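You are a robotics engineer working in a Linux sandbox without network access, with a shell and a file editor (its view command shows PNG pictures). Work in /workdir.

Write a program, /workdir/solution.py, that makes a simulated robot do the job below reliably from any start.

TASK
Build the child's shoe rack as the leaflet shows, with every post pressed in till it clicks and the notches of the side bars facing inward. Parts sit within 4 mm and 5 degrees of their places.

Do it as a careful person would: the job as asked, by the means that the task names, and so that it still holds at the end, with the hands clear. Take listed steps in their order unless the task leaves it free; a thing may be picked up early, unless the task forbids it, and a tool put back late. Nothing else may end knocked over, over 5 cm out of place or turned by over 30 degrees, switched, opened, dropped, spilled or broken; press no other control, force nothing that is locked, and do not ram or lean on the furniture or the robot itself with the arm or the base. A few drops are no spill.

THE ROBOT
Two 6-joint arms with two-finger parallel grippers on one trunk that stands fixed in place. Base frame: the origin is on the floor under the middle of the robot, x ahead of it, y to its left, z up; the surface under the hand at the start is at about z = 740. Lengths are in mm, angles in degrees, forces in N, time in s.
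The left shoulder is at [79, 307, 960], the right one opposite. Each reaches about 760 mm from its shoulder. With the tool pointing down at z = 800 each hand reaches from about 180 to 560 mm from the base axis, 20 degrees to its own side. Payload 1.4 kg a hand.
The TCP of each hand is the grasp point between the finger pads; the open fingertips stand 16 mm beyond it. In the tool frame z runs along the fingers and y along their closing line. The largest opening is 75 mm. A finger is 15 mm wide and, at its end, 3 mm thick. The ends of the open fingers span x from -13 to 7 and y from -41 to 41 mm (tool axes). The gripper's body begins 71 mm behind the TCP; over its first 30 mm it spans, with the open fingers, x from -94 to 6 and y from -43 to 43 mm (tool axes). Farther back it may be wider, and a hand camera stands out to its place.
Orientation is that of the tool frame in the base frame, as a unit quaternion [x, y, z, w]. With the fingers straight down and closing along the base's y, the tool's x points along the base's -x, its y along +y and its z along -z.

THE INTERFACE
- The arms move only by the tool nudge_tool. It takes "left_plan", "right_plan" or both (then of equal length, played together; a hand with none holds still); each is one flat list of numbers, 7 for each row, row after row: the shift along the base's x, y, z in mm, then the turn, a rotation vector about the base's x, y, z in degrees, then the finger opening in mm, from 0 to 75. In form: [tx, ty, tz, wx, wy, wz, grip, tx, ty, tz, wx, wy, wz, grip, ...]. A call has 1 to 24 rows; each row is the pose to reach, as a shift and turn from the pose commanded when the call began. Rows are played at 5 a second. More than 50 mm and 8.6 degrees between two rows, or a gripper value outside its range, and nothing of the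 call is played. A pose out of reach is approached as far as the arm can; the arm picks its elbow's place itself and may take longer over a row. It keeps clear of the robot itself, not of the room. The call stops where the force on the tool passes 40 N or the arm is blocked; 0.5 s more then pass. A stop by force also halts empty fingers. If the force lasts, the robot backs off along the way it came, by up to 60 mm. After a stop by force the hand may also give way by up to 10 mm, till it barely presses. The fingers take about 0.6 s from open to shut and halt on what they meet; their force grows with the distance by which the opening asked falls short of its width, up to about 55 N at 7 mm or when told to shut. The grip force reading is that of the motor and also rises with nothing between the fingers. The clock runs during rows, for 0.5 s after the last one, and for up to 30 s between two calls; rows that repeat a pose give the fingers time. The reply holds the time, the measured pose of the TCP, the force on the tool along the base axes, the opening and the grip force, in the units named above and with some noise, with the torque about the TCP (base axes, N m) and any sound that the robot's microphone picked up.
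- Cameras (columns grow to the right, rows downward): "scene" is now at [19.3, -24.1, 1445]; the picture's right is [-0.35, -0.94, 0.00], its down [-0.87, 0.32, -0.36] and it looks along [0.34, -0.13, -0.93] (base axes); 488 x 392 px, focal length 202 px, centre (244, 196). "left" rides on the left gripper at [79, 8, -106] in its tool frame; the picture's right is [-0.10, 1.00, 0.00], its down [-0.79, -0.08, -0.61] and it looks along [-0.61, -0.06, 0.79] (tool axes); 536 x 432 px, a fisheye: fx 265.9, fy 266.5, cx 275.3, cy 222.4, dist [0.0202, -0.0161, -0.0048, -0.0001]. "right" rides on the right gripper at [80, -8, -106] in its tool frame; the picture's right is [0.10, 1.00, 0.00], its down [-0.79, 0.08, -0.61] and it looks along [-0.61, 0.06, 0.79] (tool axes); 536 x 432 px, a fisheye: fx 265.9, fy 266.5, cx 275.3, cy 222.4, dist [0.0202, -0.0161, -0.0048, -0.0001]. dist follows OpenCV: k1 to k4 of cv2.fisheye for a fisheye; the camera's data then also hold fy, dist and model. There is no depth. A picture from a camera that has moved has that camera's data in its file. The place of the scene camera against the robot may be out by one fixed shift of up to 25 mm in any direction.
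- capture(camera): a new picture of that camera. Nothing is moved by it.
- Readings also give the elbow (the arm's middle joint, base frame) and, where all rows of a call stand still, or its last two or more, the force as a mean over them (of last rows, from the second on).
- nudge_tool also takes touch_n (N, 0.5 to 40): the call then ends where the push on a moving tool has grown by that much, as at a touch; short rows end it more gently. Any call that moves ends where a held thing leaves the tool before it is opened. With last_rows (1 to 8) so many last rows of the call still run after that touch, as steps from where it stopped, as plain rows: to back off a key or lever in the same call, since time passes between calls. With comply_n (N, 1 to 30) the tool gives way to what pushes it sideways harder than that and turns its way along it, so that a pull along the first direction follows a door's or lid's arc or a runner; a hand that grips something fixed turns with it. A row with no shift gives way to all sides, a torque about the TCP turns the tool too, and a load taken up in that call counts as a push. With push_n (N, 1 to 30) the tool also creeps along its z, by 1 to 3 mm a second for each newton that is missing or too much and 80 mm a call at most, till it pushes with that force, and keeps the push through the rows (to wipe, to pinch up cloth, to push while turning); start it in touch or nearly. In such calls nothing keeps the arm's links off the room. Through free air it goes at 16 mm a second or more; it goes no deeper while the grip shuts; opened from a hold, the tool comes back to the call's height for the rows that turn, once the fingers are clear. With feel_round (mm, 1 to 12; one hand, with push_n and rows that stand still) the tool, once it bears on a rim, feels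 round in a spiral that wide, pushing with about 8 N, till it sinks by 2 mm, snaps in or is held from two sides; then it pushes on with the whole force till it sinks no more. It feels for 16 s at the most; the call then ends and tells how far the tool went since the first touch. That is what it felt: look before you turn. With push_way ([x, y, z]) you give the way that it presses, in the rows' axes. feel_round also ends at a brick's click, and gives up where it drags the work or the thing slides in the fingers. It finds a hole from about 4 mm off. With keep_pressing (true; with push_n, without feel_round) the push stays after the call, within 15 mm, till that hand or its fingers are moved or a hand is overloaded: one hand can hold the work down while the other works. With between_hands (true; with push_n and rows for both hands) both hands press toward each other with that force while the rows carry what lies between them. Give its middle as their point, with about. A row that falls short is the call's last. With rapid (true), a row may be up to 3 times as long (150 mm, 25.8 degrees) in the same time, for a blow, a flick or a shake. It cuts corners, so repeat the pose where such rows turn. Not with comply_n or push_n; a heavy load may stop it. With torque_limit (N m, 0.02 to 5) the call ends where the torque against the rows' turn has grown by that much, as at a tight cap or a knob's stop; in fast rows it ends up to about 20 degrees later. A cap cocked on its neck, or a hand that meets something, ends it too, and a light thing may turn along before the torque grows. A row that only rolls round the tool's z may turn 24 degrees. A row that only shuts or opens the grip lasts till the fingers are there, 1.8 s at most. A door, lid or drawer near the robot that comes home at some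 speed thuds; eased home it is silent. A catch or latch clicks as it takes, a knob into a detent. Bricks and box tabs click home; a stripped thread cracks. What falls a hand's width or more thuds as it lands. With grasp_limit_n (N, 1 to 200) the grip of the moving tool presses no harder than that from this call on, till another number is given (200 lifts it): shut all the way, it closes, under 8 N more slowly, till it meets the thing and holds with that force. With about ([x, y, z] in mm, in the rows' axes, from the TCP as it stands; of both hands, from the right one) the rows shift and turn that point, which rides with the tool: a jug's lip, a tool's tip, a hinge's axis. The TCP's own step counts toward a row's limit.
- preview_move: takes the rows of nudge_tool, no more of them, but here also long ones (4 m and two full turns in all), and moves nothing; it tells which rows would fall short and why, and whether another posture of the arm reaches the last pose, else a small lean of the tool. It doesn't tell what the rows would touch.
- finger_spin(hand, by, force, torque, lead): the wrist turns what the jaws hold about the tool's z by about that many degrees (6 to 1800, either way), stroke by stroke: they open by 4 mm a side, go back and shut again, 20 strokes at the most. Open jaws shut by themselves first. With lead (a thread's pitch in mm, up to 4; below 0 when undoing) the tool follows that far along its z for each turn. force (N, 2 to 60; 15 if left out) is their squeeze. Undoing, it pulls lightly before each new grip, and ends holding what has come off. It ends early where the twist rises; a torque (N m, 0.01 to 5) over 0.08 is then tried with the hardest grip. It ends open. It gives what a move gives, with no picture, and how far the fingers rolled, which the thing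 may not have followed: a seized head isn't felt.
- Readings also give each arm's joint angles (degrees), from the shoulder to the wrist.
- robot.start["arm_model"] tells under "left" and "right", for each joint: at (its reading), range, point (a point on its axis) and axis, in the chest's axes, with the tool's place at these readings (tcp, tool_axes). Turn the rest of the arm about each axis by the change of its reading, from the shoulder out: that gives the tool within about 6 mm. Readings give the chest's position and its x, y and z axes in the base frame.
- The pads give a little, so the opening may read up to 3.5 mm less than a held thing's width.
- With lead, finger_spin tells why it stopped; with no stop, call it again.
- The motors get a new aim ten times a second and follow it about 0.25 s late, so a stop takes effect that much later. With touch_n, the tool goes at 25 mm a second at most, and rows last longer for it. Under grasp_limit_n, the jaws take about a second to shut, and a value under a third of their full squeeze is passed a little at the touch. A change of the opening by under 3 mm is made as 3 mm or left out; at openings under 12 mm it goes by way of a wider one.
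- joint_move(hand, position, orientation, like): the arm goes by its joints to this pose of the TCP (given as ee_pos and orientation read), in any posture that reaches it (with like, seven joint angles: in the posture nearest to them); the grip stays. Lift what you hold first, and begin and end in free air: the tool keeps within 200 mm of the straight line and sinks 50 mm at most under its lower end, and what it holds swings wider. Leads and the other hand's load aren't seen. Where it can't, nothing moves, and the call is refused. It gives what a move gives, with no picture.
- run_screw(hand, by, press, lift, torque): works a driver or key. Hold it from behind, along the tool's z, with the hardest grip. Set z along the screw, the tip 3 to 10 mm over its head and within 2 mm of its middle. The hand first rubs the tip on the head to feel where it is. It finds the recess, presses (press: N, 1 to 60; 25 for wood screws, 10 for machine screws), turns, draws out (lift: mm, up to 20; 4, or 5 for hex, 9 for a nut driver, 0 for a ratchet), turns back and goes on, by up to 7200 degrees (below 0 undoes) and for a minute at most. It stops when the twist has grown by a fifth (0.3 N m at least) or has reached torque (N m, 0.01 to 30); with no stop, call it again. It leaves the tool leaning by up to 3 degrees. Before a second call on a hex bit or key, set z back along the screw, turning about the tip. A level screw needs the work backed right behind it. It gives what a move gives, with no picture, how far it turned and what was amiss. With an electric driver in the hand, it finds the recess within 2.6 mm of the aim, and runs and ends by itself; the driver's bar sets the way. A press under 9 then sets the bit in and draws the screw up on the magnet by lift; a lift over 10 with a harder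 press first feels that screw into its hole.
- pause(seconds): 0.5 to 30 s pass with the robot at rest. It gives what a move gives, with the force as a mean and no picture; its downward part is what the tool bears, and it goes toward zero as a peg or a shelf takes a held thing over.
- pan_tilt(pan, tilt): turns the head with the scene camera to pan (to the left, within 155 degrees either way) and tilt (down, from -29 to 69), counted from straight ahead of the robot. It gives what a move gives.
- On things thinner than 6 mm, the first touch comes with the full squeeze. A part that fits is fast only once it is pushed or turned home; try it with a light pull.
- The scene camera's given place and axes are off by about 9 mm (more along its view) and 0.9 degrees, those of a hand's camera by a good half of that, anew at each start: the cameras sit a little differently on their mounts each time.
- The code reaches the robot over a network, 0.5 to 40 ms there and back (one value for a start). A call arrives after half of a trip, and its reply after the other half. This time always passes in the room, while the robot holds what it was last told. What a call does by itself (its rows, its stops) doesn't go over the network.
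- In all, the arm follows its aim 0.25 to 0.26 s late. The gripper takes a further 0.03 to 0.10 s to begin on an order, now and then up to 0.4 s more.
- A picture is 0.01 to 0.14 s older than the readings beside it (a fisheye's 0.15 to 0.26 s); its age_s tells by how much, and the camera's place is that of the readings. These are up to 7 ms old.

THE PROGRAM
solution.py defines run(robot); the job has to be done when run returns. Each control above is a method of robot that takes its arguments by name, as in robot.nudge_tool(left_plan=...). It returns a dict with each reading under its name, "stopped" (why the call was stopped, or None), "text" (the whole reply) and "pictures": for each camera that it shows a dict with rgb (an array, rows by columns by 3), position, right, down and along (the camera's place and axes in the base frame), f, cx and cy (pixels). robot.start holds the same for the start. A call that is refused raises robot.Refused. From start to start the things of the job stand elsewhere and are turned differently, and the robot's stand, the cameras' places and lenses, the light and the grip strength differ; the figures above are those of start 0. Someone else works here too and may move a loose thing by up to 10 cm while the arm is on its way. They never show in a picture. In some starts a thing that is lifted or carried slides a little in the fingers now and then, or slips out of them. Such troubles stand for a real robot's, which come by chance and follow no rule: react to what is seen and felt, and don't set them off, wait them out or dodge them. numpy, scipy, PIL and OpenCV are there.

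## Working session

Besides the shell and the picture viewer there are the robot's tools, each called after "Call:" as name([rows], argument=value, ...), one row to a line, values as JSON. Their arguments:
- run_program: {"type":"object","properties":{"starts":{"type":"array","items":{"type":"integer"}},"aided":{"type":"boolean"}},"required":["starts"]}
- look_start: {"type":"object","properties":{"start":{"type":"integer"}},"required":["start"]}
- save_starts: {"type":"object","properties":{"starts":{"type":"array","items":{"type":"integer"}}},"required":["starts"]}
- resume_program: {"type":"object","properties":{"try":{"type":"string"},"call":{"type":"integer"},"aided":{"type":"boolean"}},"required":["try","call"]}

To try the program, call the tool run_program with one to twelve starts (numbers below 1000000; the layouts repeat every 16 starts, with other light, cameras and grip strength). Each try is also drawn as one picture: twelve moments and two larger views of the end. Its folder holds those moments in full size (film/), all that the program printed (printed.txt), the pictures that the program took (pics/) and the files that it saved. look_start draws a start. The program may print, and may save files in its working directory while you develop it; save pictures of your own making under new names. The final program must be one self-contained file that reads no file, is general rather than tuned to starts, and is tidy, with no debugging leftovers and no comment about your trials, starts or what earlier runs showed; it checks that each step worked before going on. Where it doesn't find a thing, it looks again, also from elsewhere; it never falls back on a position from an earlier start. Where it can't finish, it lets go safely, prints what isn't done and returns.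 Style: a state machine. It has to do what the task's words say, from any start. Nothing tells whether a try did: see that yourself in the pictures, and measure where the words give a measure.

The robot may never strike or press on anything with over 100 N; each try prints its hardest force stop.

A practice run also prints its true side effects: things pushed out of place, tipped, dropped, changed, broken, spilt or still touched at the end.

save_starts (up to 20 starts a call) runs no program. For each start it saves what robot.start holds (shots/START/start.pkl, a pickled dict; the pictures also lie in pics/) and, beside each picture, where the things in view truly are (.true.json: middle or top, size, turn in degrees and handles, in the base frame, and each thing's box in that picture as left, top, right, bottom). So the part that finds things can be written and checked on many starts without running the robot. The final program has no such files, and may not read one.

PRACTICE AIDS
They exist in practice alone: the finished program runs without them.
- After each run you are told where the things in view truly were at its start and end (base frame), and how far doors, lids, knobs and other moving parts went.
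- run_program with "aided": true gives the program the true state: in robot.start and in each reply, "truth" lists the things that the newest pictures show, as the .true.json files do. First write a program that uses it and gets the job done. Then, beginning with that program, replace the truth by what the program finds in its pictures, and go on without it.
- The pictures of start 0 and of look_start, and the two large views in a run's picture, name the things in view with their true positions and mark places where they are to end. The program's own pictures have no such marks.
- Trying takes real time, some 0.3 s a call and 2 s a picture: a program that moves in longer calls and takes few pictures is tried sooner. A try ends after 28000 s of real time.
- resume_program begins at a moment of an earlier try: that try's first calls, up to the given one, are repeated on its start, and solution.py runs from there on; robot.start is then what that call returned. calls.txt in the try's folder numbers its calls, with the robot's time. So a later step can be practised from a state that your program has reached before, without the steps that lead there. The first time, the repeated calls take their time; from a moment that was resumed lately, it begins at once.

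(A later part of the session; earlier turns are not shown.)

```bash
cd /workdir && ls && cat mk.sh && cat dev/trace.py && cat dev/slide.py && wc -l src/*.py
```

```text
build.py
dev
mk.sh
mont.py
pics
runs
shots
sol_030.py
solution.py
src
src_bak_025
src_bak_026
src_bak_028
src_bak_029
src_bak_030
src_bak_031
start0
v
#!/bin/bash
# usage: mk.sh [snapshot to resume from]
cd /workdir
echo "RESUME = '$1'; STATES = 'survey choose review search pick carry hand_over set_down fit lay secure press check_bar check_rails recover finish'.split()" > dev/conf.py
python build.py solution.py dev/snap.py dev/conf.py dev/trace.py $2
np.set_printoptions(precision=1, suppress=True, linewidth=200)
NAMES = {'rail holder': HOLDER, 'bottom shelf': SHELF, 'rack post': POST, 'rack rail': RAIL, 'middle side bar': MIDDLE_BAR, 'top side bar': TOP_BAR}
LOG = open('trace.txt', 'w', buffering=1)
def log(*a): print(*a, file=LOG)
TIMES = collections.Counter()
class Proxy:
    def __init__(s, robot): s.robot, s.start, s.Refused, s.n, s.last, s.truth = robot, robot.start, robot.Refused, 0, None, None
    def __getattr__(s, name):
        def call(**kw):
            s.n += 1; t0 = time.time()
            r = getattr(s.robot, name)(**kw); TIMES[name] += time.time() - t0; TIMES[name + ' n'] += 1
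            if r.get('truth'): s.truth = r['truth']
            if name == 'capture': s.last = r
            elif name == 'preview_move':
                if 'every row' not in r['text']: log('      PREVIEW', r['text'])
            else:
                ex = [l for l in r['text'].split('\n') if not l.startswith(('left_', 'right_', 'chest', 'head', 't:', 'truth')) and 'joints allow' not in l]
                h = next((h for h in HANDS if h + '_plan' in kw), None)
                if h: log('      #%d t=%.0f' % (s.n, r['t']), h, len(kw[h + '_plan']) // 7, 'rows', np.array(r[h + '_ee_pos']), 'F', np.array(r[h + '_contact_force']), 'w', r[h + '_grip_width'], ' | '.join(ex)[:400])
            return r
        return call
def overlay(sight, view, fits, s=1.5):
    b = sight.belief; img = cv2.resize((255 * (view.rgb / 255) ** .8)[:, :, ::-1].astype(np.uint8), None, fx=s, fy=s, interpolation=cv2.INTER_CUBIC)
    for t in b.known():
        X = inv(b.camera(view.name)) @ b.where(t); P, o = sight.outline(view, t.kind, X, sight.surroundings(view.name, [t]))
        for u in (view.pixels(apply(X, P)) + .5) * s - .5: cv2.circle(img, tuple(np.round(u * 16).astype(int)), 10, (255, 0, 255), -1, cv2.LINE_AA, 4)
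        if t.kind in BARS:
            u = (view.pixels(apply(X, [[0, 0, 34], [22, 0, 34]])) * s).astype(int); cv2.line(img, tuple(u[0]), tuple(u[1]), (0, 255, 255), 1)
        if fits.get(t) and len(P):
            u = (view.pixels(apply(X, P.mean(0))) * s).astype(int); cv2.putText(img, '%d' % (100 * fits[t].share), tuple(u), 0, .45, (0, 255, 0), 1)
    return img
def truth_errors(job):
    b, out = job.belief, []
    def mid(t): return apply(b.where(t), t.kind.shape.ball[:3] * (t.kind is not SHELF) + [0, 0, 13 * (t.kind is SHELF)])
    for t in [b.shelf] + ([job.move.part] if job.move else []) + ([b.things[2]] if job.seat.kind is RAIL else []):
        c = [np.array(x['centre']) for x in job.robot.truth or [] if NAMES.get(x['name']) is t.kind]
        if t.pose is not None and c: d = min((mid(t) - x for x in c), key=norm); out.append(f'{t.kind.name} {d}')
    return '; '.join(out)
FITS = {}
_follow, _look, _press, _hover = Sight.follow, Job.look, Arm.press, Job.hover
def follow(s, view, t):
    FITS[t] = f = _follow(s, view, t); return f
def look(s, hand):
    n = s.robot.n + 1; FITS.clear(); dump_obj(s, f'snaps/look{n:03d}.pkl'); t0 = time.process_time()
    v = _look(s, hand); b = s.belief
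    log(f'    look #{n} {hand} {time.process_time() - t0:.1f}s known {len(b.known())}', ' '.join(f'{t.kind.name[:2]}{b.things.index(t)}:{f.share * 100:.0f}/{f.count}' for t, f in FITS.items() if f), '|', truth_errors(s))
    p = s.move and s.move.part
    if p and p.hand and s.move.action == 'fit': log('       misfit', s.misfit(p, b.shelf.pose @ s.seat.pose).ravel(), 'unsure %.2f' % s.unsure(p))
    if s.robot.truth: pickle.dump(s.robot.truth, open(f'snaps/truth{n:03d}.pkl', 'wb'))
    if p and p.built and p is s.seat.part and p.kind in BARS: log('       seat misfit', s.misfit(p, b.shelf.pose @ s.seat.pose).ravel(), 'unsure z %.2f' % s.unsure(p, [2]))
    cv2.imwrite(f'over/{n:03d}.jpg', overlay(s.sight, v, FITS)); return v
def press(s, q, point, force): log('     press', force); _press(s, q, point, force)
def hover(s, place, *a):
    _hover(s, place, *a); log('       hovered', s.misfit(s.move.part, s.belief.shelf.pose @ place).ravel())
_vote, _height = Sight.vote_on_rail, Job.height
def vote(s, view, rail, place):
    r = _vote(s, view, rail, place); log('       vote', apply(inv(s.belief.shelf.pose), place[:3, 3]), '%.2f %.2f' % tuple(r)); return r
def height(s):
    r = _height(s); log('       height %.1f' % r); return r
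Sight.vote_on_rail, Job.height = vote, height
Sight.follow, Job.look, Arm.press, Job.hover = follow, look, press, hover
def wrap(name, f):
    def state(s):
        m = s.move
        if name not in ('recover',) or True: dump_obj(s, f'snaps/state{s.robot.n:03d}_{name}.pkl')
        log(f'#{s.robot.n} {name}: {s.seat.name}', (m.hand, round(float(m.cost), 1), m.tool[:3, 3], m.tool[:3, 2]) if m and name in ('pick', 'fit', 'lay', 'hand_over', 'set_down') else '')
        try: return f(s)
        except Trouble as t: log('  TROUBLE', t); raise
    setattr(Job, name, state)
for _n in STATES: wrap(_n, getattr(Job, _n))
def run(robot):
    os.makedirs('snaps', exist_ok=True); os.makedirs('over', exist_ok=True); robot = Proxy(robot); t0 = time.time()
    if RESUME:
        job = load_obj(RESUME, robot); name = os.path.basename(RESUME); robot.n = int(name[5:8])
        st = pickle.load(open('/workdir/shots/0/start.pkl', 'rb')); job.planner.fields = Planner(job.belief, job.room, job.sight, st).fields
        job.run(name[9:-4])
    else: Job(robot).run()
    print('calls', robot.n, 'real', round(time.time() - t0), {k: round(v) for k, v in TIMES.items()})
# practice only: spoils the belief about a held rail, to exercise the recovery
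SPOIL = {'lower middle rail': 'z', 'upper middle rail': 'z', 'lower near rail': 'along'}
_pick = Job.pick
def pick(s):
    r = _pick(s); part = s.move.part
    if part.kind is RAIL and s.seat.name in SPOIL:
        how = SPOIL.pop(s.seat.name); odd = int(s.robot.start['left_ee_pos'][0] * 10) % 2
        if how == 'z': part.pose = shifted(part.pose, -13 * UP); log('SPOIL z')
        elif odd: part.pose = part.pose @ at(0, 0, 16); log('SPOIL along')
    return r
Job.pick = pick
   230 src/a_geometry.py
   261 src/b_shapes.py
   221 src/c_belief.py
   623 src/d_sight.py
   161 src/e_room.py
   222 src/f_arm.py
   310 src/g_plan.py
   727 src/h_job.py
  2755 total
```

```bash
cd /workdir && cat src/h_job.py
```

```text
# ---------------------------------------------------------------- the job

FORCES = {POST: (16, 20, 24, 28), MIDDLE_BAR: (10,), TOP_BAR: (10,), RAIL: (4,)}
RAIL_ENTRY = turn("y", -90) @ at(6.5 - RAIL.length / 2, 0, 3) @ turn("y", -3) @ at(RAIL.length / 2) @ turn("y", 90)
PECKS = np.vstack([0 * UP, 3 * RING[[0, 12, 4, 16, 8, 20]]])


class Seat:
    """Where a part belongs on the shelf, and how deep it goes in. It is done once a click or a look has borne that out."""

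    def __init__(self, name, kind, T, depth):
        self.name, self.kind, self.pose, self.depth = name, kind, T, depth
        self.part, self.done, self.doubtful = None, False, False
        self.tries = self.presses = self.relays = self.checks = self.troubles = 0

    def empty(self):
        self.part, self.done, self.doubtful, self.presses = None, False, False, 0


def leaflet():
    """The steps of the leaflet, each a list of seats. The shelf's x points to the robot's left, its y toward the robot."""
    steps = []
    for storey, (level, bar) in enumerate((("lower", MIDDLE_BAR), ("upper", TOP_BAR))):
        up = at(0, 0, storey * STOREY)
        sides, rows = (("left", 1), ("right", -1)), (("far", -1), ("middle", 0), ("near", 1))
        steps.append([Seat(f"{level} {row} {side} post", POST, up @ at(x * SOCKET_X, y * SOCKET_Y, POST_MIDDLE), 18)
                      for row, y in rows if y for side, x in sides])
        steps.append([Seat(f"{side} {bar.name}", bar, up @ at(x * SOCKET_X, 0, BAR_FOOT) @ turn("z", 90 + 90 * x), 18)
                      for side, x in sides])
        steps.append([Seat(f"{level} {row} rail", RAIL, up @ at(0, y * NOTCH_PITCH, RAIL_MIDDLE) @ turn("y", 90), 15)
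                      for row, y in rows])
    return steps


def feet(kind, T):
    """The lower end of an upright part, or both ends of a level one."""
    ends = apply(T, kind.ends)
    return ends[ends[:, 2] < ends[:, 2].min() + 50]


class Job:
    """The state machine. Each state is a method that returns the name of the next, or raises Trouble."""

    PATIENCE = 10
    PARKS = {"left": tool([300, 470, 1020], 35, 10), "right": tool([300, -470, 1020], -35, 10)}

    def __init__(self, robot):
        self.robot, self.belief, self.arms = robot, Belief(robot.start), {}
        self.room, self.sight = Room(self.belief), Sight(self.belief)
        self.planner = Planner(self.belief, self.room, self.sight, robot.start)
        for hand in HANDS:
            self.arms[hand] = Arm(robot, hand, self.belief, self.arms)
            self.sight.find_fingers(hand, [View(hand, robot.start["pictures"][hand])])
        self.steps = leaflet()
        self.seat, self.move, self.later_seat, self.stowed = self.steps[0][0], None, None, []
        self.zones, self.reviews, self.way_back = {}, [], None

    def run(self, state="survey"):
        while state:
            try:
                state = getattr(self, state)()
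            except Exception as trouble:
                print(f"{self.seat.name}, {state}: {trouble}")
                if state == "finish":
                    return
                if state in ("pick", "hand_over", "set_down", "fit", "lay"):
                    self.planner.shun(self.move, 6 if isinstance(trouble, NoWay) else 1)
                if state in ("fit", "lay", "secure", "press") and not isinstance(trouble, NoWay):
                    self.belief.shelf.misses = max(self.belief.shelf.misses, 1)
                self.seat.troubles += 1
                state = "finish" if self.seat.troubles > self.PATIENCE else "recover"

    # Getting about.

    def claim(self, hand, T, force=0):
        """The room that an arm needs at T; to press, it has to aim far below."""
        kin = self.belief.kin[hand]
        q = kin.inverse(T)
        bend = self.arms[hand].bend(q, T[:3, 3], -force * UP)
        return self.room.body(hand, q + np.outer([0, 0.35, 0.7, 1.05], bend), 40, self.belief.held(hand)).reshape(-1, 4)

    def reach(self, hand, T, opening=None, way=None, claim=None):
        """Takes a hand to T, exactly if the way in is given. The other hand makes room, also for what is claimed."""
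        belief, arm, other = self.belief, self.arms[hand], OTHER[hand]
        q = arm.kin.inverse(T)
        if arm.kin.margin(q) < 1:
            raise NoWay("a pose is out of reach")
        width = max(arm.width, opening or 0)
        may_park = not belief.held(other) and norm(between(belief.tool(other), self.PARKS[other])[:3]) > 60
        needed = np.vstack([self.claim(hand, T)] + ([] if claim is None else [claim]))
        crowded = may_park and ball_gaps(needed, self.room.body(other, belief.angles(other), WIDE)) < 40
        vias = None if crowded else self.room.route(hand, q, width)
        if vias is None and may_park and T is not self.PARKS[hand]:
            self.reach(other, self.PARKS[other])
        if vias is None:
            vias = self.room.route(hand, q, width)
        if vias is None:
            raise NoWay(f"the {hand} arm finds no free way")
        if opening:
            arm.opening = opening
        if way is None:
            arm.travel([*vias, q])
        else:
            arm.settle(T, way, vias)
        self.check_load(hand)

    def write_off(self, part):
        """The part is not where it was believed to be: it will have to be looked for."""
        for seat in itertools.chain(*self.steps):
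            if seat.part is part:
                seat.empty()
        self.belief.lose(part)

    def check_load(self, hand):
        part = self.belief.held(hand)
        if part and self.arms[hand].width < part.kind.width - 7:
            self.write_off(part)
            raise Trouble(f"the {part.kind.name} has slipped out of the fingers")

    def let_go(self, move, way):
        arm = self.arms[move.hand]
        arm.grip(move.opening)
        arm.withdraw(-way, HOVER)

    # Looking.

    def look(self, hand):
        """Takes a picture, corrects the belief by it, and looks in it for whatever is missing or has been moved."""
        belief = self.belief
        self.arms[hand].wait()
        view = self.sight.view(hand, self.robot.capture(camera=hand)["pictures"][hand])
        self.sight.follow_known(view)
        self.sight.discover(view, (self.room.window - 480, self.room.window + 10))
        for thing in belief.known():
            patience = 1 if thing.kind is RAIL and not thing.seen else 3
            if thing.misses >= patience and thing.kind.width and not (thing.built or thing.hand):
                self.write_off(thing)
        if self.room.low is not None:
            self.room.take_stock()
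        return view

    def look_at(self, hand, points, distance, **wishes):
        T = self.planner.lookout(hand, points, distance, **wishes)
        if T is None:
            return None
        try:
            self.reach(hand, T, WIDE)
        except NoWay:
            return None
        return self.look(hand)

    def look_over(self, hand, zone):
        """Looks at a patch of the table, each time from another side."""
        points = np.array([[min(zone[0] + x, self.room.window), zone[1] + y, TABLE + 20]
                           for x in (-110, 0, 110) for y in (-110, 0, 110)])
        view = self.look_at(hand, points, 330, unlike=self.zones[zone])
        self.zones[zone].append(self.belief.camera(hand)[:3, 3])
        return view

    def misfit(self, part, place):
        """From each foot of a part to where it belongs."""
        gaps = feet(part.kind, place)[None] - feet(part.kind, self.belief.where(part))[:, None]
        return gaps[np.arange(len(gaps)), norm(gaps).argmin(1)]

    def unsure(self, part, axes=slice(0, 2)):
        """How well the feet of a part are known against the shelf, in mm: sideways unless other axes are named."""
        T = self.belief.where(part)
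        doubt = self.belief.doubt(part, self.belief.thing_moves(self.belief.shelf))
        return max(np.sqrt(np.diag(carried(doubt, T, at(*foot)))[axes].sum()) for foot in feet(part.kind, T))

    def watch(self, hand, part, **wishes):
        """The hand looks at the feet of a post or bar, and at what bears them.

        It does so from the side, along the jaws if the part is held; but from above at a bar that may sit askew.
        """
        T = self.belief.where(part)
        across = self.belief.tool(part.hand)[:3, 1] if part.hand else T[:3, 0]
        if part.kind in BARS and self.unsure(part) > 2.5:
            across = 2 * UP
        rises, distance = ((-25, 0, 15), 210) if part.kind is POST else ((-100, -25, 0, 15), 240)
        points = np.vstack([feet(part.kind, T) + rise * UP for rise in rises])
        return self.look_at(hand, points, distance, across=across, part=part, **wishes)

    def find_ends(self, hand, rail):
        """A rail that lies about is looked at from close above, till it is known where it ends."""
        eyes = []
        for way in (1, -1, 1, -1):
            if rail.pose is not None and self.unsure(rail) > 3:
                points = apply(rail.pose, np.outer(RAIL.length / 2 + np.array([-60, -30, 0, 20]), way * UP))
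                self.look_at(hand, points, 190, across=2 * UP, unlike=eyes, part=rail)
                eyes.append(self.belief.camera(hand)[:3, 3])
        if rail.pose is not None and self.unsure(rail) > 6 + 2 * self.seat.troubles:
            self.write_off(rail)
        if rail.pose is None:
            raise Trouble("the ends of the rail are not to be seen")

    def poll_rails(self, seats):
        """For both halves of the rail in each seat, the sum of what views from several sides say for and against it."""
        belief, eyes, votes = self.belief, [], np.zeros((len(seats), 2))
        for rise, hand in itertools.product((0.9, 0.65, 2.5, 1.2), HANDS):
            halves = [[apply(belief.shelf.pose @ seat.pose, np.outer([50, 140], way)) for way in (UP, -UP)] for seat in seats]
            points = np.array(halves)[(votes > -0.5) & (votes < 0.1)].reshape(-1, 3)
            if not len(points):
                break
            view = self.look_at(hand, points, 250, across=3 * unit(belief.shelf.pose[:3, 1] + rise * UP), unlike=eyes)
            eyes.append(belief.camera(hand)[:3, 3])
            if view and not belief.shelf.misses:
                votes += [self.sight.vote_on_rail(view, seat.part, belief.shelf.pose @ seat.pose) for seat in seats]
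        return votes

    # Taking hold.

    def take_hold(self, move):
        """Comes up to a part, looks whether it still is where it was, and grips it."""
        belief, arm, part = self.belief, self.arms[move.hand], move.part
        way = way_in(move.action, move.tool)
        T = moved_with(part.kind, move.place, belief.where(part), move.tool)
        claim = self.claim(move.hand, T, FORCES[part.kind][-1] * (move.action == "press"))
        self.reach(move.hand, shifted(T, -HOVER * way), move.opening, way, claim)
        if not part.base:
            self.belief.unsettle(part)
        seen = part.seen
        self.look(move.hand)
        if part.pose is not None and part.seen == seen and (part.misses or not part.built):
            self.reach(move.hand, shifted(T, -(HOVER + 35) * way), way=way)
            self.look(move.hand)
        if part.pose is None or part.misses:
            if part.pose is not None and not part.hand and not self.belief.shelf.misses:
                self.write_off(part)
            raise Trouble(f"the {part.kind.name} is not where it was")
        before, T = T, moved_with(part.kind, move.place, belief.where(part), move.tool)
        if norm(between(before, T) * [1, 1, 1, 60, 60, 60]) > 22:
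            raise Trouble(f"the {part.kind.name} has been moved")
        for _ in range(3):
            arm.settle(T, way)
            if norm(between(belief.tool(move.hand), T)[:3]) < 2.5:
                break
        arm.grip(0)
        if not -3.6 < self.spare_width(move.hand, part) < 4.5 + 2 * self.seat.troubles:
            self.let_go(move, way)
            if not part.hand:
                self.write_off(part)
            raise Trouble(f"the fingers have not closed on the {part.kind.name} as expected")

    def spare_width(self, hand, part):
        """How much wider the jaws stand than the part is believed to be between them."""
        across = np.abs(self.belief.tool(hand)[:3, 1] @ self.belief.where(part)[:3, :3])
        return self.arms[hand].width - (part.kind.width if part.kind.round or across[0] > across[2] else BAR_HEIGHT)

    def lay_in_jaws(self, part):
        """The jaws have squared the part up, unless their opening shows that it sits askew."""
        if self.spare_width(part.hand, part) < -0.3:
            self.belief.clamp(part)
        else:
            self.belief.loosen(part, self.belief.tool(part.hand), spread(2.5, 4))
            self.look(part.hand)

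    # Putting in.

    def goal(self, place, shift):
        """The pose of the hand that brings its part to a shifted place, both given in the shelf's axes."""
        move, place = self.move, self.belief.shelf.pose @ shifted(place, shift)
        return moved_with(move.part.kind, move.tool @ move.part.pose, place, move.tool)

    def come_over(self, place):
        """Brings the held part over its seat and looks at the rack from that hand. Returns the room that the arm needs."""
        move, seat = self.move, self.seat
        claim = self.claim(move.hand, self.goal(seat.pose, 0), FORCES[seat.kind][-1])
        self.reach(move.hand, self.goal(place, (seat.depth + 28) * UP), way=-UP, claim=claim)
        if seat.tries:
            self.lay_in_jaws(move.part)
        self.belief.unsettle(move.part)
        self.belief.unsettle(self.belief.shelf, 0.4)
        self.look(move.hand)
        return claim

    def check_goal(self):
        move, T = self.move, self.goal(self.seat.pose, 0)
        if self.belief.shelf.misses:
            raise Trouble("the shelf is not where it was")
        cost = self.planner.rate(move.hand, T[None], move.opening, "fit", move.part)[0]
        if norm(between(move.tool, T)[:3]) > 25 or np.isinf(cost):
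            raise Trouble(f"the {move.part.kind.name} or the shelf has moved")

    def hover(self, place, height, good, lined_up=False):
        """Settles at a height over a place till the held part is in line with it, to about so many mm."""
        hand, part = self.move.hand, self.move.part
        for again in range(4):
            off = norm(self.misfit(part, self.belief.shelf.pose @ place)[:, :2]).max()
            if (again or lined_up) and off < good + 0.15 * again:
                break
            self.arms[hand].settle(self.goal(place, height * UP), -UP)
            self.check_load(hand)

    def height(self, place=None):
        """How far the held part is above its seat, or another place on the shelf, on the whole."""
        return -self.misfit(self.move.part, self.belief.shelf.pose @ (self.seat.pose if place is None else place))[:, 2].mean()

    def lower(self, place, height):
        """Lowers the held part from a height into its seat; whether it went in. A post first feels for its socket."""
< truncated lines 301-427 >
...   def choose(self):
        """Picks the next seat in the leaflet's order, and the part and hand for it."""
        if self.room.low is None:
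            return "survey"
        if self.belief.shelf.misses:
            return "review"
        if any(self.belief.held(hand) for hand in HANDS):
            return "carry"
        seats = next((left for left in ([s for s in step if not s.done] for step in self.steps) if left), None)
        if not seats:
            return "finish"
        self.seat = min(seats, key=lambda seat: (seat.part is None) != (seat.kind is RAIL))
        self.planner.whim = 0.7 * min(self.seat.troubles, 3) + 0.1 * self.seat.troubles
        if any(t.pose is None and t.searches < 2 for t in self.belief.things):
            return "search"
        if self.seat.part:
            return {POST: "press", RAIL: "check_rails"}.get(self.seat.kind, "check_bar")
        self.later_seat, self.move = self.rescue() or (None, None)
        if self.move:
            return "pick"
        parts = self.loose(self.seat.kind)
        parts = [part for part in parts if part.base is self.belief.shelf] or parts
        if not parts:
            return "search"
        surcharges = self.planner.standing_aside(parts, self.loose(MIDDLE_BAR)) if self.seat.kind is POST else None
        self.seat, self.move = self.planner.pick(parts, seats if self.seat.kind in BARS else [self.seat], surcharges)[0]
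        if np.isinf(self.move.cost):
            if any(t.pose is None for t in self.belief.of(self.seat.kind)):
                return "search"
            raise Trouble(f"no hand can bring a {self.seat.kind.name} there")
        return "pick"

    def review(self):
        """Looks at the shelf from above, where it may have been pushed."""
        shelf = self.belief.shelf
        free = [hand for hand in HANDS if not self.belief.held(hand)]
        hand = free[len(self.reviews) % len(free)]
        self.belief.unsettle(shelf, 2)
        points = apply(shelf.pose, [(1.2 * x, 1.5 * y, 20) for x, y in SOCKETS + [(0, 0)]])
        self.look_at(hand, points, 350, unlike=self.reviews[-4:])
        self.reviews.append(self.belief.camera(hand)[:3, 3])
        if shelf.misses:
            raise Trouble("the shelf is not where it was")
        return "choose"

    def search(self):
        """Looks over the table for a missing part, first where it was last seen."""
        part = min((t for t in self.belief.things if t.pose is None), key=lambda t: t.searches)
        part.searches += 1
        self.seat.troubles += part.searches % 4 == 0
        if self.seat.troubles > self.PATIENCE:
            raise Trouble(f"no {self.seat.kind.name} is to be found")
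        self.zones.setdefault(tuple(part.last_seen), [])
        zone = min(self.zones, key=lambda z: norm(z - part.last_seen) + 130 * len(self.zones[z]))
        self.look_over("left" if zone[1] + 30 * (-1) ** part.searches > 0 else "right", zone)
        return "choose"

    def pick(self):
        move = self.move
        if move.part.kind is RAIL and not move.part.base:
            self.find_ends(move.hand, move.part)
        self.take_hold(move)
        store = move.part.base
        way_back = move._replace(action="set_down", place=move.part.pose, tool=self.belief.tool(move.hand))
        self.way_back = None if store is self.belief.shelf else way_back
        self.belief.hand_to(move.part, move.hand)
        if store:
            self.belief.unsettle(store, 0.6)
        self.arms[move.hand].withdraw(UP, HOVER)
        self.check_load(move.hand)
        self.lay_in_jaws(move.part)
        return "carry"

    def carry(self):
        part = next(self.belief.held(hand) for hand in HANDS if self.belief.held(hand))
        if part.kind is self.seat.kind:
            self.move = self.planner.carry(part, self.seat)
        else:
            self.move = self.planner.stow(part, self.later_seat, self.future_of(part.kind)[1])
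        if np.isinf(self.move.cost):
            self.lay_aside(part)
            raise Trouble(f"the {part.kind.name} is held so that it can't be fitted")
        self.seat.relays += self.move.action != "fit"
        if self.seat.relays > 6:
            self.seat.relays -= 3
            raise Trouble(f"the {part.kind.name} is passed on again and again")
        return "lay" if self.move.action == "fit" and part.kind is RAIL else self.move.action

    def hand_over(self):
        move, part = self.move, self.move.part
        self.reach(move.hand, move.tool)
        self.belief.unsettle(part)
        self.look(move.hand)
        self.take_hold(move.partner)
        self.belief.hand_to(part, move.partner.hand)
        self.let_go(move, way_in("meet", move.tool))
        self.check_load(move.partner.hand)
        self.lay_in_jaws(part)
        return "carry"

    def set_down(self):
        """Stands a bar on the table, or lays a rail back where it was, to take it anew."""
        belief, move, part = self.belief, self.move, self.move.part
        self.reach(move.hand, shifted(move.tool, HOVER * UP), way=-UP, claim=self.claim(move.hand, move.tool))
        self.belief.unsettle(part)
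        self.look(move.hand)
        T = shifted(move.place @ inv(part.pose), -UP)
        if part.kind in BARS and self.room.clearance(move.hand, belief.kin[move.hand].inverse(T), move.opening) < -4:
            raise Trouble("the bar has slid in the fingers")
        self.arms[move.hand].settle(T, -UP)
        belief.put(part, move.place, spread([2, 2, 0.2], [0.2, 0.2, 2]), belief.shelf)
        part.base = None
        self.let_go(move, way_in("pick", move.tool))
        return "choose"

    def fit(self):
        """Lines the held post or bar up over its seat by both cameras, and lowers it in; if need be, a little aside."""
        move, seat, part = self.move, self.seat, self.move.part
        claim, watcher, eyes = self.come_over(seat.pose), OTHER[move.hand], []
        for _ in range(3):
            seen = part.seen
            self.watch(watcher, part, unlike=eyes, avoid=claim)
            eyes.append(self.belief.camera(watcher)[:3, 3])
            if part.seen > seen and self.unsure(part) < 1.6 and self.unsure(part, [2]) < 3:
                break
        if self.unsure(part) > 2.8 + 0.5 * seat.troubles:
            raise Trouble(f"the {part.kind.name} and its seat are not seen well enough")
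        self.check_goal()
        height = seat.depth + np.clip(4 + 2 * self.unsure(part, [2]), 7, 15)
        self.hover(seat.pose, height, 1.0)
        self.belief.unsettle(part, 0.3)
        self.look(move.hand)
        self.look(watcher)
        self.arms[move.hand].take_clicks()
        seat.tries += 1
        for peck in PECKS if part.kind is POST else [0.6 * PECKS[max(seat.tries - 2, 0) % len(PECKS)]]:
            self.hover(shifted(seat.pose, peck), height, 1.0, not peck.any())
            if self.lower(shifted(seat.pose, peck), height):
                return "secure"
            if part.kind in BARS:
                self.level_out()
            self.arms[move.hand].withdraw(UP, height - self.height() + 8)
            self.belief.unsettle(part, 0.5)
            self.look(watcher)
        raise Trouble(f"the {part.kind.name} doesn't go in")

    def lay(self):
        """A rail goes in with one end first and slides to the back of that notch; then it is levelled and centred.

        One that touches too early, or stays too high, has slid in the fingers: it is laid back and taken anew.
        """
        seat, arm = self.seat, self.arms[self.move.hand]
        may_return = self.way_back and self.way_back.hand == arm.hand and seat.tries % 5 < 3
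        place = shifted(seat.pose, [0, (0, 0, 0, 3, -3)[seat.tries % 5], 0])
        entry, height = place @ RAIL_ENTRY, seat.depth + 11
        self.come_over(entry)
        self.check_goal()
        self.hover(entry, height, 2.0)
        seat.tries += 1
        arm.glide(self.goal(entry, -0.5 * UP), -UP, height, 4.5)
        if self.height(entry) < 4 + seat.tries or not may_return:
            arm.shove(self.goal(entry, [-12, 0, 0]))
            arm.shove(self.goal(place, [-4, 0, -2]))
            if self.height() < 11:
                touch = (inv(self.belief.shelf.pose) @ self.belief.where(self.move.part) - place)[0, 3]
                arm.shove(self.goal(place, [touch + 2.8, 0, 2]))
                return "secure"
        if not may_return:
            raise Trouble("the rail doesn't go in")
        arm.withdraw(UP, HOVER)
        self.move = self.way_back
        return "set_down"

    def secure(self):
        """The part is in its seat: it is pressed home, and the hand lets go."""
        belief, move, seat, part = self.belief, self.move, self.seat, self.move.part
        if part.kind is not RAIL:
            self.push_home(move.hand)
        if part.kind is POST and not seat.done and (seat.tries < 3 or not self.is_seen_in()):
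            seat.empty()
            belief.unsettle(part, 2)
            raise Trouble("the post hasn't clicked")
        belief.put(part, belief.shelf.pose @ seat.pose, SEATED, belief.shelf)
        seat.part, part.built, part.side = part, True, 9
        self.planner.shunned.clear()
        self.let_go(move, way_in("pick", move.tool))
        belief.unsettle(belief.shelf, 1 if part.kind is RAIL else 0.5)
        return "choose"

    def press(self):
        """Takes hold of a post that has not clicked, or of a bar that stands too high, and presses it again."""
        seat = self.seat
        if seat.presses >= (5 if seat.kind is POST else 3):
            seat.done = seat.doubtful = True
            return "choose"
        move = self.move = self.planner.easiest(seat.part, "press")
        if np.isinf(move.cost):
            raise Trouble("no hand can press it")
        self.take_hold(move)
        self.push_home(move.hand)
        if not seat.done:
            self.planner.shun(move, 4)
        self.let_go(move, -UP)
        return "choose"

    def check_bar(self):
        """Measures whether a bar has sunk all the way onto both its posts."""
        belief, seat, bar = self.belief, self.seat, self.seat.part
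        belief.put(bar, belief.shelf.pose @ seat.pose, spread([1, 1, 4], [2, 1, 0.5]), belief.shelf)
        watcher, eyes = OTHER[self.move.hand], []
        self.look(watcher)
        for hand in (watcher, OTHER[watcher], watcher):
            heights = -self.misfit(bar, belief.shelf.pose @ seat.pose)[:, 2]
            if bar.misses or self.unsure(bar, [2]) > 1.5 or heights.max() > 3 or heights.min() < -6:
                self.watch(hand, bar, unlike=eyes)
                eyes.append(belief.camera(hand)[:3, 3])
        if bar.misses > 2 and not belief.shelf.misses:
            self.write_off(bar)
            raise Trouble(f"the {bar.kind.name} is not on its posts")
        if heights.min() < -6:
            belief.loosen(bar, bar.pose @ at(*bar.kind.ends[heights.argmax()]), spread(1, [2, 3, 7]))
            bar.built = False
            seat.empty()
            for hand in HANDS:
                self.watch(hand, bar)
            raise Trouble(f"the {bar.kind.name} hangs on one post")
        if heights.max() > 3:
            return "press"
        belief.put(bar, belief.shelf.pose @ seat.pose, SEATED, belief.shelf)
        seat.done = True
        return "choose"

    def check_rails(self):
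        """Looks whether the rails lie in their notches. One that rides on a bar, or is gone, is to be laid anew."""
        belief = self.belief
        seats = [seat for step in self.steps if self.seat in step for seat in step if not seat.done]
        astray = []
        for seat, (left, right) in zip(seats, self.poll_rails(seats) < -0.35):
            seat.checks += 1
            seat.done, seat.doubtful = not (left or right) or seat.checks > 3, left or right
            if not seat.done:
                lean, rail = int(left) - int(right), seat.part
                place = shifted(seat.pose, [4 * lean, 0, 12 - 5 * abs(lean)]) @ turn("y", -2.5 * lean)
                belief.put(rail, belief.shelf.pose @ place, spread([2.5, 5, 2], [1.8, 1, 0.1]), belief.shelf)
                rail.built = False
                seat.empty()
                astray.append(seat)
        if astray:
            self.seat = astray[0]
            for hand in HANDS:
                self.look(hand)
            raise Trouble("the rail doesn't lie in its notches")
        return "choose"

    def recover(self):
        """Frees the hands from wherever they are, so that the job can be planned anew."""
        for hand, arm in self.arms.items():
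            self.check_load(hand)
            part = self.belief.held(hand)
            if not part and not 0 < arm.opening < arm.width + 6:
                arm.grip(arm.opening or max(36, arm.width + 20))
            gap = self.room.clearance(hand, self.belief.angles(hand), arm.width, part)
            if gap < 10:
                near_other = gap < self.room.clearance(hand, self.belief.angles(hand), arm.width, part, alone=True)
                with contextlib.suppress(Trouble):
                    arm.withdraw(-self.belief.tool(hand)[:3, 2] if near_other else UP, 45)
        return "choose"

    def lay_aside(self, part):
        """Lowers a held part onto a free place on the table, and lets go."""
        hand, room = part.hand, self.room
        kin = self.belief.kin[hand]
        for x, y, azimuth, tilt in self.planner.random.uniform([*room.low, -90, 0], [*room.high, 90, 45], (400, 4)):
            T = tool([x, y, TABLE], azimuth, tilt)
            balls = np.vstack([moved_balls(T @ part.pose, part.kind.balls), moved_balls(T, hand_balls(40)[0])])
            T = shifted(T, (TABLE + 2 - np.min(balls[:, 2] - balls[:, 3])) * UP)
            q = kin.inverse(np.array([shifted(T, rise * UP) for rise in (0, 15, HOVER)]))
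            if kin.margin(q).min() > 8 and room.clearance(hand, q[1:], 40, part, alone=True).min() > 14:
                self.reach(hand, shifted(T, HOVER * UP), way=-UP, claim=self.claim(hand, T))
                self.arms[hand].settle(T, -UP)
                self.write_off(part)
                self.let_go(Move(0, "set_down", hand, part, None, T, 40), -UP)
                return

    def finish(self):
        """Puts down what is still held, takes the hands away and says what is not done."""
        for hand in HANDS:
            try:
                self.recover()
                if self.belief.held(hand):
                    self.lay_aside(self.belief.held(hand))
                self.reach(hand, self.PARKS[hand])
            except Trouble as trouble:
                print(f"the {hand} hand is not parked: {trouble}")
        missing = [seat.name + " (in, but perhaps not home)" * bool(seat.part)
                   for step in self.steps for seat in step if seat.doubtful or not seat.done]
        print("Not done: " + ", ".join(missing) if missing else "The rack is built.")


def run(robot):
    Job(robot).run()
```

```bash
cd /workdir && python - <<'E'
s=open('dev/trace.py').read()
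s=s.replace("def height(s):\n    r = _height(s);","def height(s, *a):\n    r = _height(s, *a);")
open('dev/trace.py','w').write(s)
s=open('dev/slide.py').read()
s="""# practice only: spoils the belief about a held rail, to exercise the recovery
SPOIL = {'lower middle rail': 'z', 'upper near rail': 'z'}
_pick = Job.pick
def pick(s):
    r = _pick(s); part = s.move.part
    if part.kind is RAIL and s.seat.name in SPOIL:
        SPOIL.pop(s.seat.name); a = part.pose[:3, 2]; d = UP - a * (a @ UP)
        part.pose = shifted(part.pose, -13 * unit(d)); log('SPOIL z')
    return r
Job.pick = pick
"""
open('dev/slide.py','w').write(s)
E
sed -n 296,430p src/h_job.py; cat dev/fake.py
```

```text
        """How far the held part is above its seat, or another place on the shelf, on the whole."""
        return -self.misfit(self.move.part, self.belief.shelf.pose @ (self.seat.pose if place is None else place))[:, 2].mean()

    def lower(self, place, height):
        """Lowers the held part from a height into its seat; whether it went in. A post first feels for its socket."""
        arm, seat = self.arms[self.move.hand], self.seat
        if seat.kind is POST:
            arm.glide(self.goal(place, (seat.depth - 10) * UP), -UP, height - seat.depth + 10, 4.5)
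            height = seat.depth - 10
            if self.height() > height + 5:
                return False
        arm.glide(self.goal(place, -0.5 * UP), -UP, height, 4.5)
        if seat.kind is POST:
            return arm.clicks or self.height() < 7
        return self.is_seen_in() or self.push_on(8) or seat.tries > 2 and self.push_on(13)

    def push_on(self, force):
        """Pushes a bar that has caught on its way down the posts; whether that brings it home."""
        belief, arm = self.belief, self.arms[self.move.hand]
        gaps = self.misfit(self.move.part, belief.shelf.pose @ self.seat.pose)
        if belief.shelf.misses or norm(gaps[:, :2]).max() > 6 or np.ptp(gaps[:, 2]) > 8:
            return False
        arm.press(arm.q, belief.tool(arm.hand)[:3, 3], force)
        arm.relax(arm.q)
        return self.is_seen_in()

    def level_out(self):
        """A bar that has tipped on one post would wedge if it were pulled straight up; so its low end is lifted first."""
        heights = -self.misfit(self.move.part, self.belief.shelf.pose @ self.seat.pose)[:, 2]
        if 4 < np.ptp(heights) < 25 and not self.belief.shelf.misses:
            self.arms[self.move.hand].shove(self.goal(self.seat.pose, (heights.max() + 3) * UP))

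    def is_seen_in(self):
        """Whether the held part has sunk into its seat; it may have tipped or missed, which only a picture tells."""
        belief, part = self.belief, self.move.part
        belief.jolt(part.hand)
        belief.unsettle(part, 0.6)
        belief.unsettle(belief.shelf, 0.4)
        self.look(OTHER[part.hand])
        belief.jolt(part.hand)
        gaps = self.misfit(part, belief.shelf.pose @ self.seat.pose) * ([3, 3, 1] if part.kind is POST else [0.65, 0.65, 1])
        return norm(gaps).max() < 7.5 and not belief.shelf.misses

    def push_home(self, hand):
        """Presses a post ever harder till it clicks; a bar only needs a light push."""
        arm, seat = self.arms[hand], self.seat
        q, seat.presses = arm.q, seat.presses + 1
        try:
            for force in FORCES[seat.kind]:
                if not arm.clicks:
                    arm.press(q, self.belief.tool(hand)[:3, 3], force)
        except Trouble as trouble:
            print(f"{seat.name}: {trouble}")
        seat.done = arm.take_clicks() > 0 and seat.kind is POST
        self.belief.unsettle(self.belief.shelf, 0.7)
        try:
            arm.relax(q)
        except Trouble:
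            with contextlib.suppress(Trouble):
                self.reach(OTHER[hand], self.PARKS[OTHER[hand]])
            with contextlib.suppress(Trouble):
                arm.relax(q)

    # Thinking ahead.

    def future_of(self, kind):
        """The seats for a kind of bar; and which seats will be filled, and which loose kinds used up, by its turn."""
        step = next(i for i, step in enumerate(self.steps) if step[0].kind is kind)
        filled = [seat for seat in itertools.chain(*self.steps[:step]) if not seat.part]
        return self.steps[step], (filled, (POST, MIDDLE_BAR) if kind is TOP_BAR else ())

    def loose(self, *kinds):
        return [t for t in self.belief.of(*kinds) if t.pose is not None and not t.built]

    def rescue(self):
        """A seat and a move that takes up its bar ahead of its turn, or None.

        A bar is moved if the growing rack would put it out of reach, or if, once its posts are in,
        it would have to be set down and taken anew.
        """
        for kind in BARS:
            bars, (seats, future) = self.loose(kind), self.future_of(kind)
            due = future[0] == self.steps[self.steps.index(seats) - 1]
            with self.room.foreseen(*future):
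                later = [self.planner.easiest(bar, "pick").cost for bar in bars if future[0]]
            urgent = [bar for bar, cost in zip(bars, later) if self.stowed.count(bar) < 3
                      and (due or cost > self.planner.easiest(bar, "pick").cost + 5)]
            with self.room.foreseen(*future):
                plans = self.planner.pick(bars, seats) if urgent else ()
            for seat, plan in plans:
                if plan.part in urgent and plan.cost > self.planner.CHEAP:
                    move = self.planner.stow(plan.part, seat, future)
                    if move.cost < plan.cost + (1.5 if due else -3):
                        self.stowed.append(plan.part)
                        return seat, move
        return None

    # The states.

    def survey(self):
        """Finds the shelf from the head, then the other things and the arms' errors from the hands."""
        belief, room = self.belief, self.room
        for hand in HANDS:
            self.reach(hand, self.PARKS[hand], WIDE)
        for head in (None, (0, 58), (-15, 66), (15, 50)):
            if head:
                self.robot.pan_tilt(pan=head[0], tilt=head[1])
            overview = self.sight.view("scene", self.robot.capture(camera="scene")["pictures"]["scene"])
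            self.sight.discover(overview, (150, 700))
            if belief.shelf.pose is not None:
                break
        else:
            raise Trouble("the shelf is not to be seen")
        room.window, room.leaflet_end = self.sight.back_of_table(overview) + [-15, 15]
        x, y = belief.shelf.pose[:2, 3]
        zones = [(x, y + 130), (x - 90, y + 330), (x + 100, y + 330), (x, y - 130), (x - 60, y - 330), (x + 60, y - 330),
                 (x, y + 500), (x - 130, y), (x + 130, y)]
        self.zones = {zone: [] for zone in zones}
        for hand, tour in (("left", zones[:3]), ("right", zones[3:6])):
            views = [view for view in (self.look_over(hand, zone) for zone in tour) if view]
            if not views or not self.sight.find_fingers(hand, views):
                raise Trouble(f"the {hand} camera doesn't make out its fingers")
        for zone in zones[6:] + zones[:3]:
            if len(belief.known()) < len(KIT):
                self.look_over("left" if zone[1] >= y else "right", zone)
        if any(store.pose is None for store in belief.of(*STORES)):
            raise Trouble("the post block or the rail holder is not to be seen")
        room.window, room.leaflet_end = self.sight.back_of_table(overview) + [-8, 8]
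        room.take_stock()
        return "choose"

    def choose(self):
        """Picks the next seat in the leaflet's order, and the part and hand for it."""
        if self.room.low is None:
            return "survey"
from common import *
import traceback
LAY=pickle.load(open('/workdir/dev/layouts.pkl','rb'))
class Fake:
    class Refused(Exception): pass
    def __init__(s,n):
        s.start=pickle.load(open(f'/workdir/shots/{n}/start.pkl','rb')); s.k={h:Kinematics(s.start,h) for h in HANDS}
        s.q={h:np.array(s.start[h+'_joint angles'])[JOINTS]*DEG for h in HANDS}; s.cmd={h:s.k[h].forward(s.q[h]) for h in HANDS}; s.w={h:75. for h in HANDS}; s.calls=s.pics=s.rows=0; s.pressing=False; s.worst=(99,); s.rng=np.random.default_rng(n)
    def preview_move(s,**kw): return {'text':'every row is in reach'}
    def capture(s,camera): s.pics+=1; return {'pictures':s.start['pictures']}
    def nudge_tool(s,**kw):
        (k,plan),=kw.items(); h=k[:-5]; rows=np.reshape(plan,(-1,7)); s.calls+=1; s.rows+=len(rows); kin=s.k[h]; arm=s.job.arms[h]; last=s.cmd[h]; b=s.job.belief
        assert len(rows)<=24 and np.isfinite(rows).all()
        noise=s.rng.normal(0,.35,3)
        for r in rows:
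            T=pose(expm(r[3:6]*DEG)@s.cmd[h][:3,:3],s.cmd[h][:3,3]+r[:3]+noise); d=between(last,T); last=T
            assert norm(d[:3])<50 and norm(d[3:])<8.6*DEG,d
            a=kin.inverse(T)
            if kin.margin(a)<-0.5 and (np.isnan(a).any() or np.minimum(a-kin.limits[:,0],kin.limits[:,1]-a).min()<0): print('   ROW OUT OF REACH',s.job.state,h,a/DEG); a=np.nan_to_num(a,nan=0)+np.isnan(a)*s.q[h]
            f=Arm.FRICTION+np.eye(6)[1]*.085*DEG*abs(kin.weight_torque(s.q[h])[1]); a=a-(arm.rest(s.q[h])-arm.middle-s.q[h])
            if not s.pressing: s.q[h]=np.clip(s.q[h],a-f,a+f)
            if s.job.room.low is not None and not s.pressing:
                m=s.job.move; ig=[m.part] if m and not m.part.hand==h else []
                c=s.job.room.clearance(h,s.q[h]+b.joint_error(h,s.q[h],arm.sides),s.w[h],None,ig)
                if c<s.worst[0]: s.worst=(round(float(c)),s.job.state,s.job.seat.name,h)
        s.cmd[h]=last; g=rows[-1,6]
        if g>0: s.w[h]=g
        elif s.w[h]>28:
            p=s.job.move.part; y=np.abs(s.k[h].forward(s.q[h])[:3,1]@b.where(p)[:3,:3]); s.w[h]=(p.kind.width if p.kind.round or y[0]>y[2] else 25)-3
        return s.pause(0)
    def pause(s,seconds):
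        r={'text':'','stopped':None}
        for h in HANDS:
            T=s.k[h].forward(s.q[h]); q=np.zeros(7); q[JOINTS]=s.q[h]/DEG
            r.update({h+'_joint angles':q,h+'_ee_pos':T[:3,3],h+'_orientation':Rotation.from_matrix(T[:3,:3]).as_quat(),h+'_grip_width':s.w[h]})
        return r
def run(n,flip=0,verbose=False,prepare=None):
    L=LAY[n]; rb=Fake(n); job=rb.job=Job(rb); b=job.belief; t0=time.time(); log=[]
    def discover(view,depths):
        if b.shelf.pose is None: b.put(b.shelf,L['shelf'],spread(1,.1))
        elif b.things[1].pose is None:
            for t,k in zip(b.things[1:3],('block','holder')):
                b.put(t,L[k],spread(1,.1)); kind,slots,d=STORES[t.kind]
                for p,x in zip(b.of(kind),slots[::-1]): b.put(p,t.pose@x,d,t)
            for p,x in zip(b.of(RAIL)[::-1],L['loose rails']): b.put(p,x,spread(1,.1))
            for kind,k in((MIDDLE_BAR,'middle'),(TOP_BAR,'top')):
                for i,(p,x) in enumerate(zip(b.of(kind),L[k])): b.put(p,x@turn('z',180*(flip>>i&1)),spread(1,.1))
            if prepare: prepare(job)
    def follow(view,t):
        if t.kind is RAIL and (t.hand or t.built): return
        X=inv(b.camera(view.name))@b.where(t); P,o=job.sight.outline(view,t.kind,X,job.sight.surroundings(view.name,[t]))
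        if len(P)<12: return
        uv,nn,mv=view.linearise(X,P,o); J=(nn[:,None]@mv)[:,0]; H=J.T@J*4*min(1,80/len(J)); H=np.linalg.inv(np.eye(6)+H@(spread([.9,.9,.3],.15) if t.kind is RAIL else spread(.2,.15)))@H
        b.observe_thing(view.name,t,Fit(X,H,np.zeros(6),1,len(P))); t.seen+=1
    vote=job.sight.vote_on_rail
    def vote_on_rail(v,*a):
        r=[.08*(x!=0) for x in vote(v,*a)]; log.append('v%d%d'%(r[0]>0,r[1]>0)); return r
    job.sight.vote_on_rail=vote_on_rail; job.sight.discover=discover; job.sight.follow=follow; job.sight.back_of_table=lambda v:L['wall'][[0,2]]; job.sight.find_fingers=lambda h,v:True
    for a in job.arms.values():
        def press(q,p,f,a=a): rb.pressing=True; Arm.press(a,q,p,f); a.clicks+=1
        def relax(q,a=a): Arm.relax(a,q); rb.pressing=False
        a.press,a.relax=press,relax
    for name in 'survey choose review search pick carry hand_over set_down fit lay secure press check_bar check_rails recover finish'.split():
        def wrap(name=name,f=getattr(job,name)):
            job.state=name; t=time.time(); m=job.move
            if name in('pick','hand_over','set_down','fit','lay'): log.append((m.part.kind.name[0].upper() if name=='pick' else '')+name[0]+m.hand[0]+('%.0f'%m.cost if name in('pick','fit') else ''))
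            r=f()
            if verbose: print('  ',job.seat.name,name,'%.1fs'%(time.time()-t),rb.calls,rb.pics,job.move and (job.move.hand,round(job.move.cost,1),job.move.tool[:3,3],job.move.tool[:3,2]))
            return r
        setattr(job,name,wrap)
    try: job.run()
    except Exception: traceback.print_exc()
    print(f'L{n}',f'{time.time()-t0:.0f}s calls',rb.calls,'pics',rb.pics,'rows',rb.rows,'worst',rb.worst,' '.join(log),flush=True)
    return job
if __name__=='__main__':
    for a in sys.argv[2:]: run(int(a),int(sys.argv[1][0]),'v' in sys.argv[1])
    import resource; print('MB',resource.getrusage(resource.RUSAGE_SELF).ru_maxrss//1024)
```

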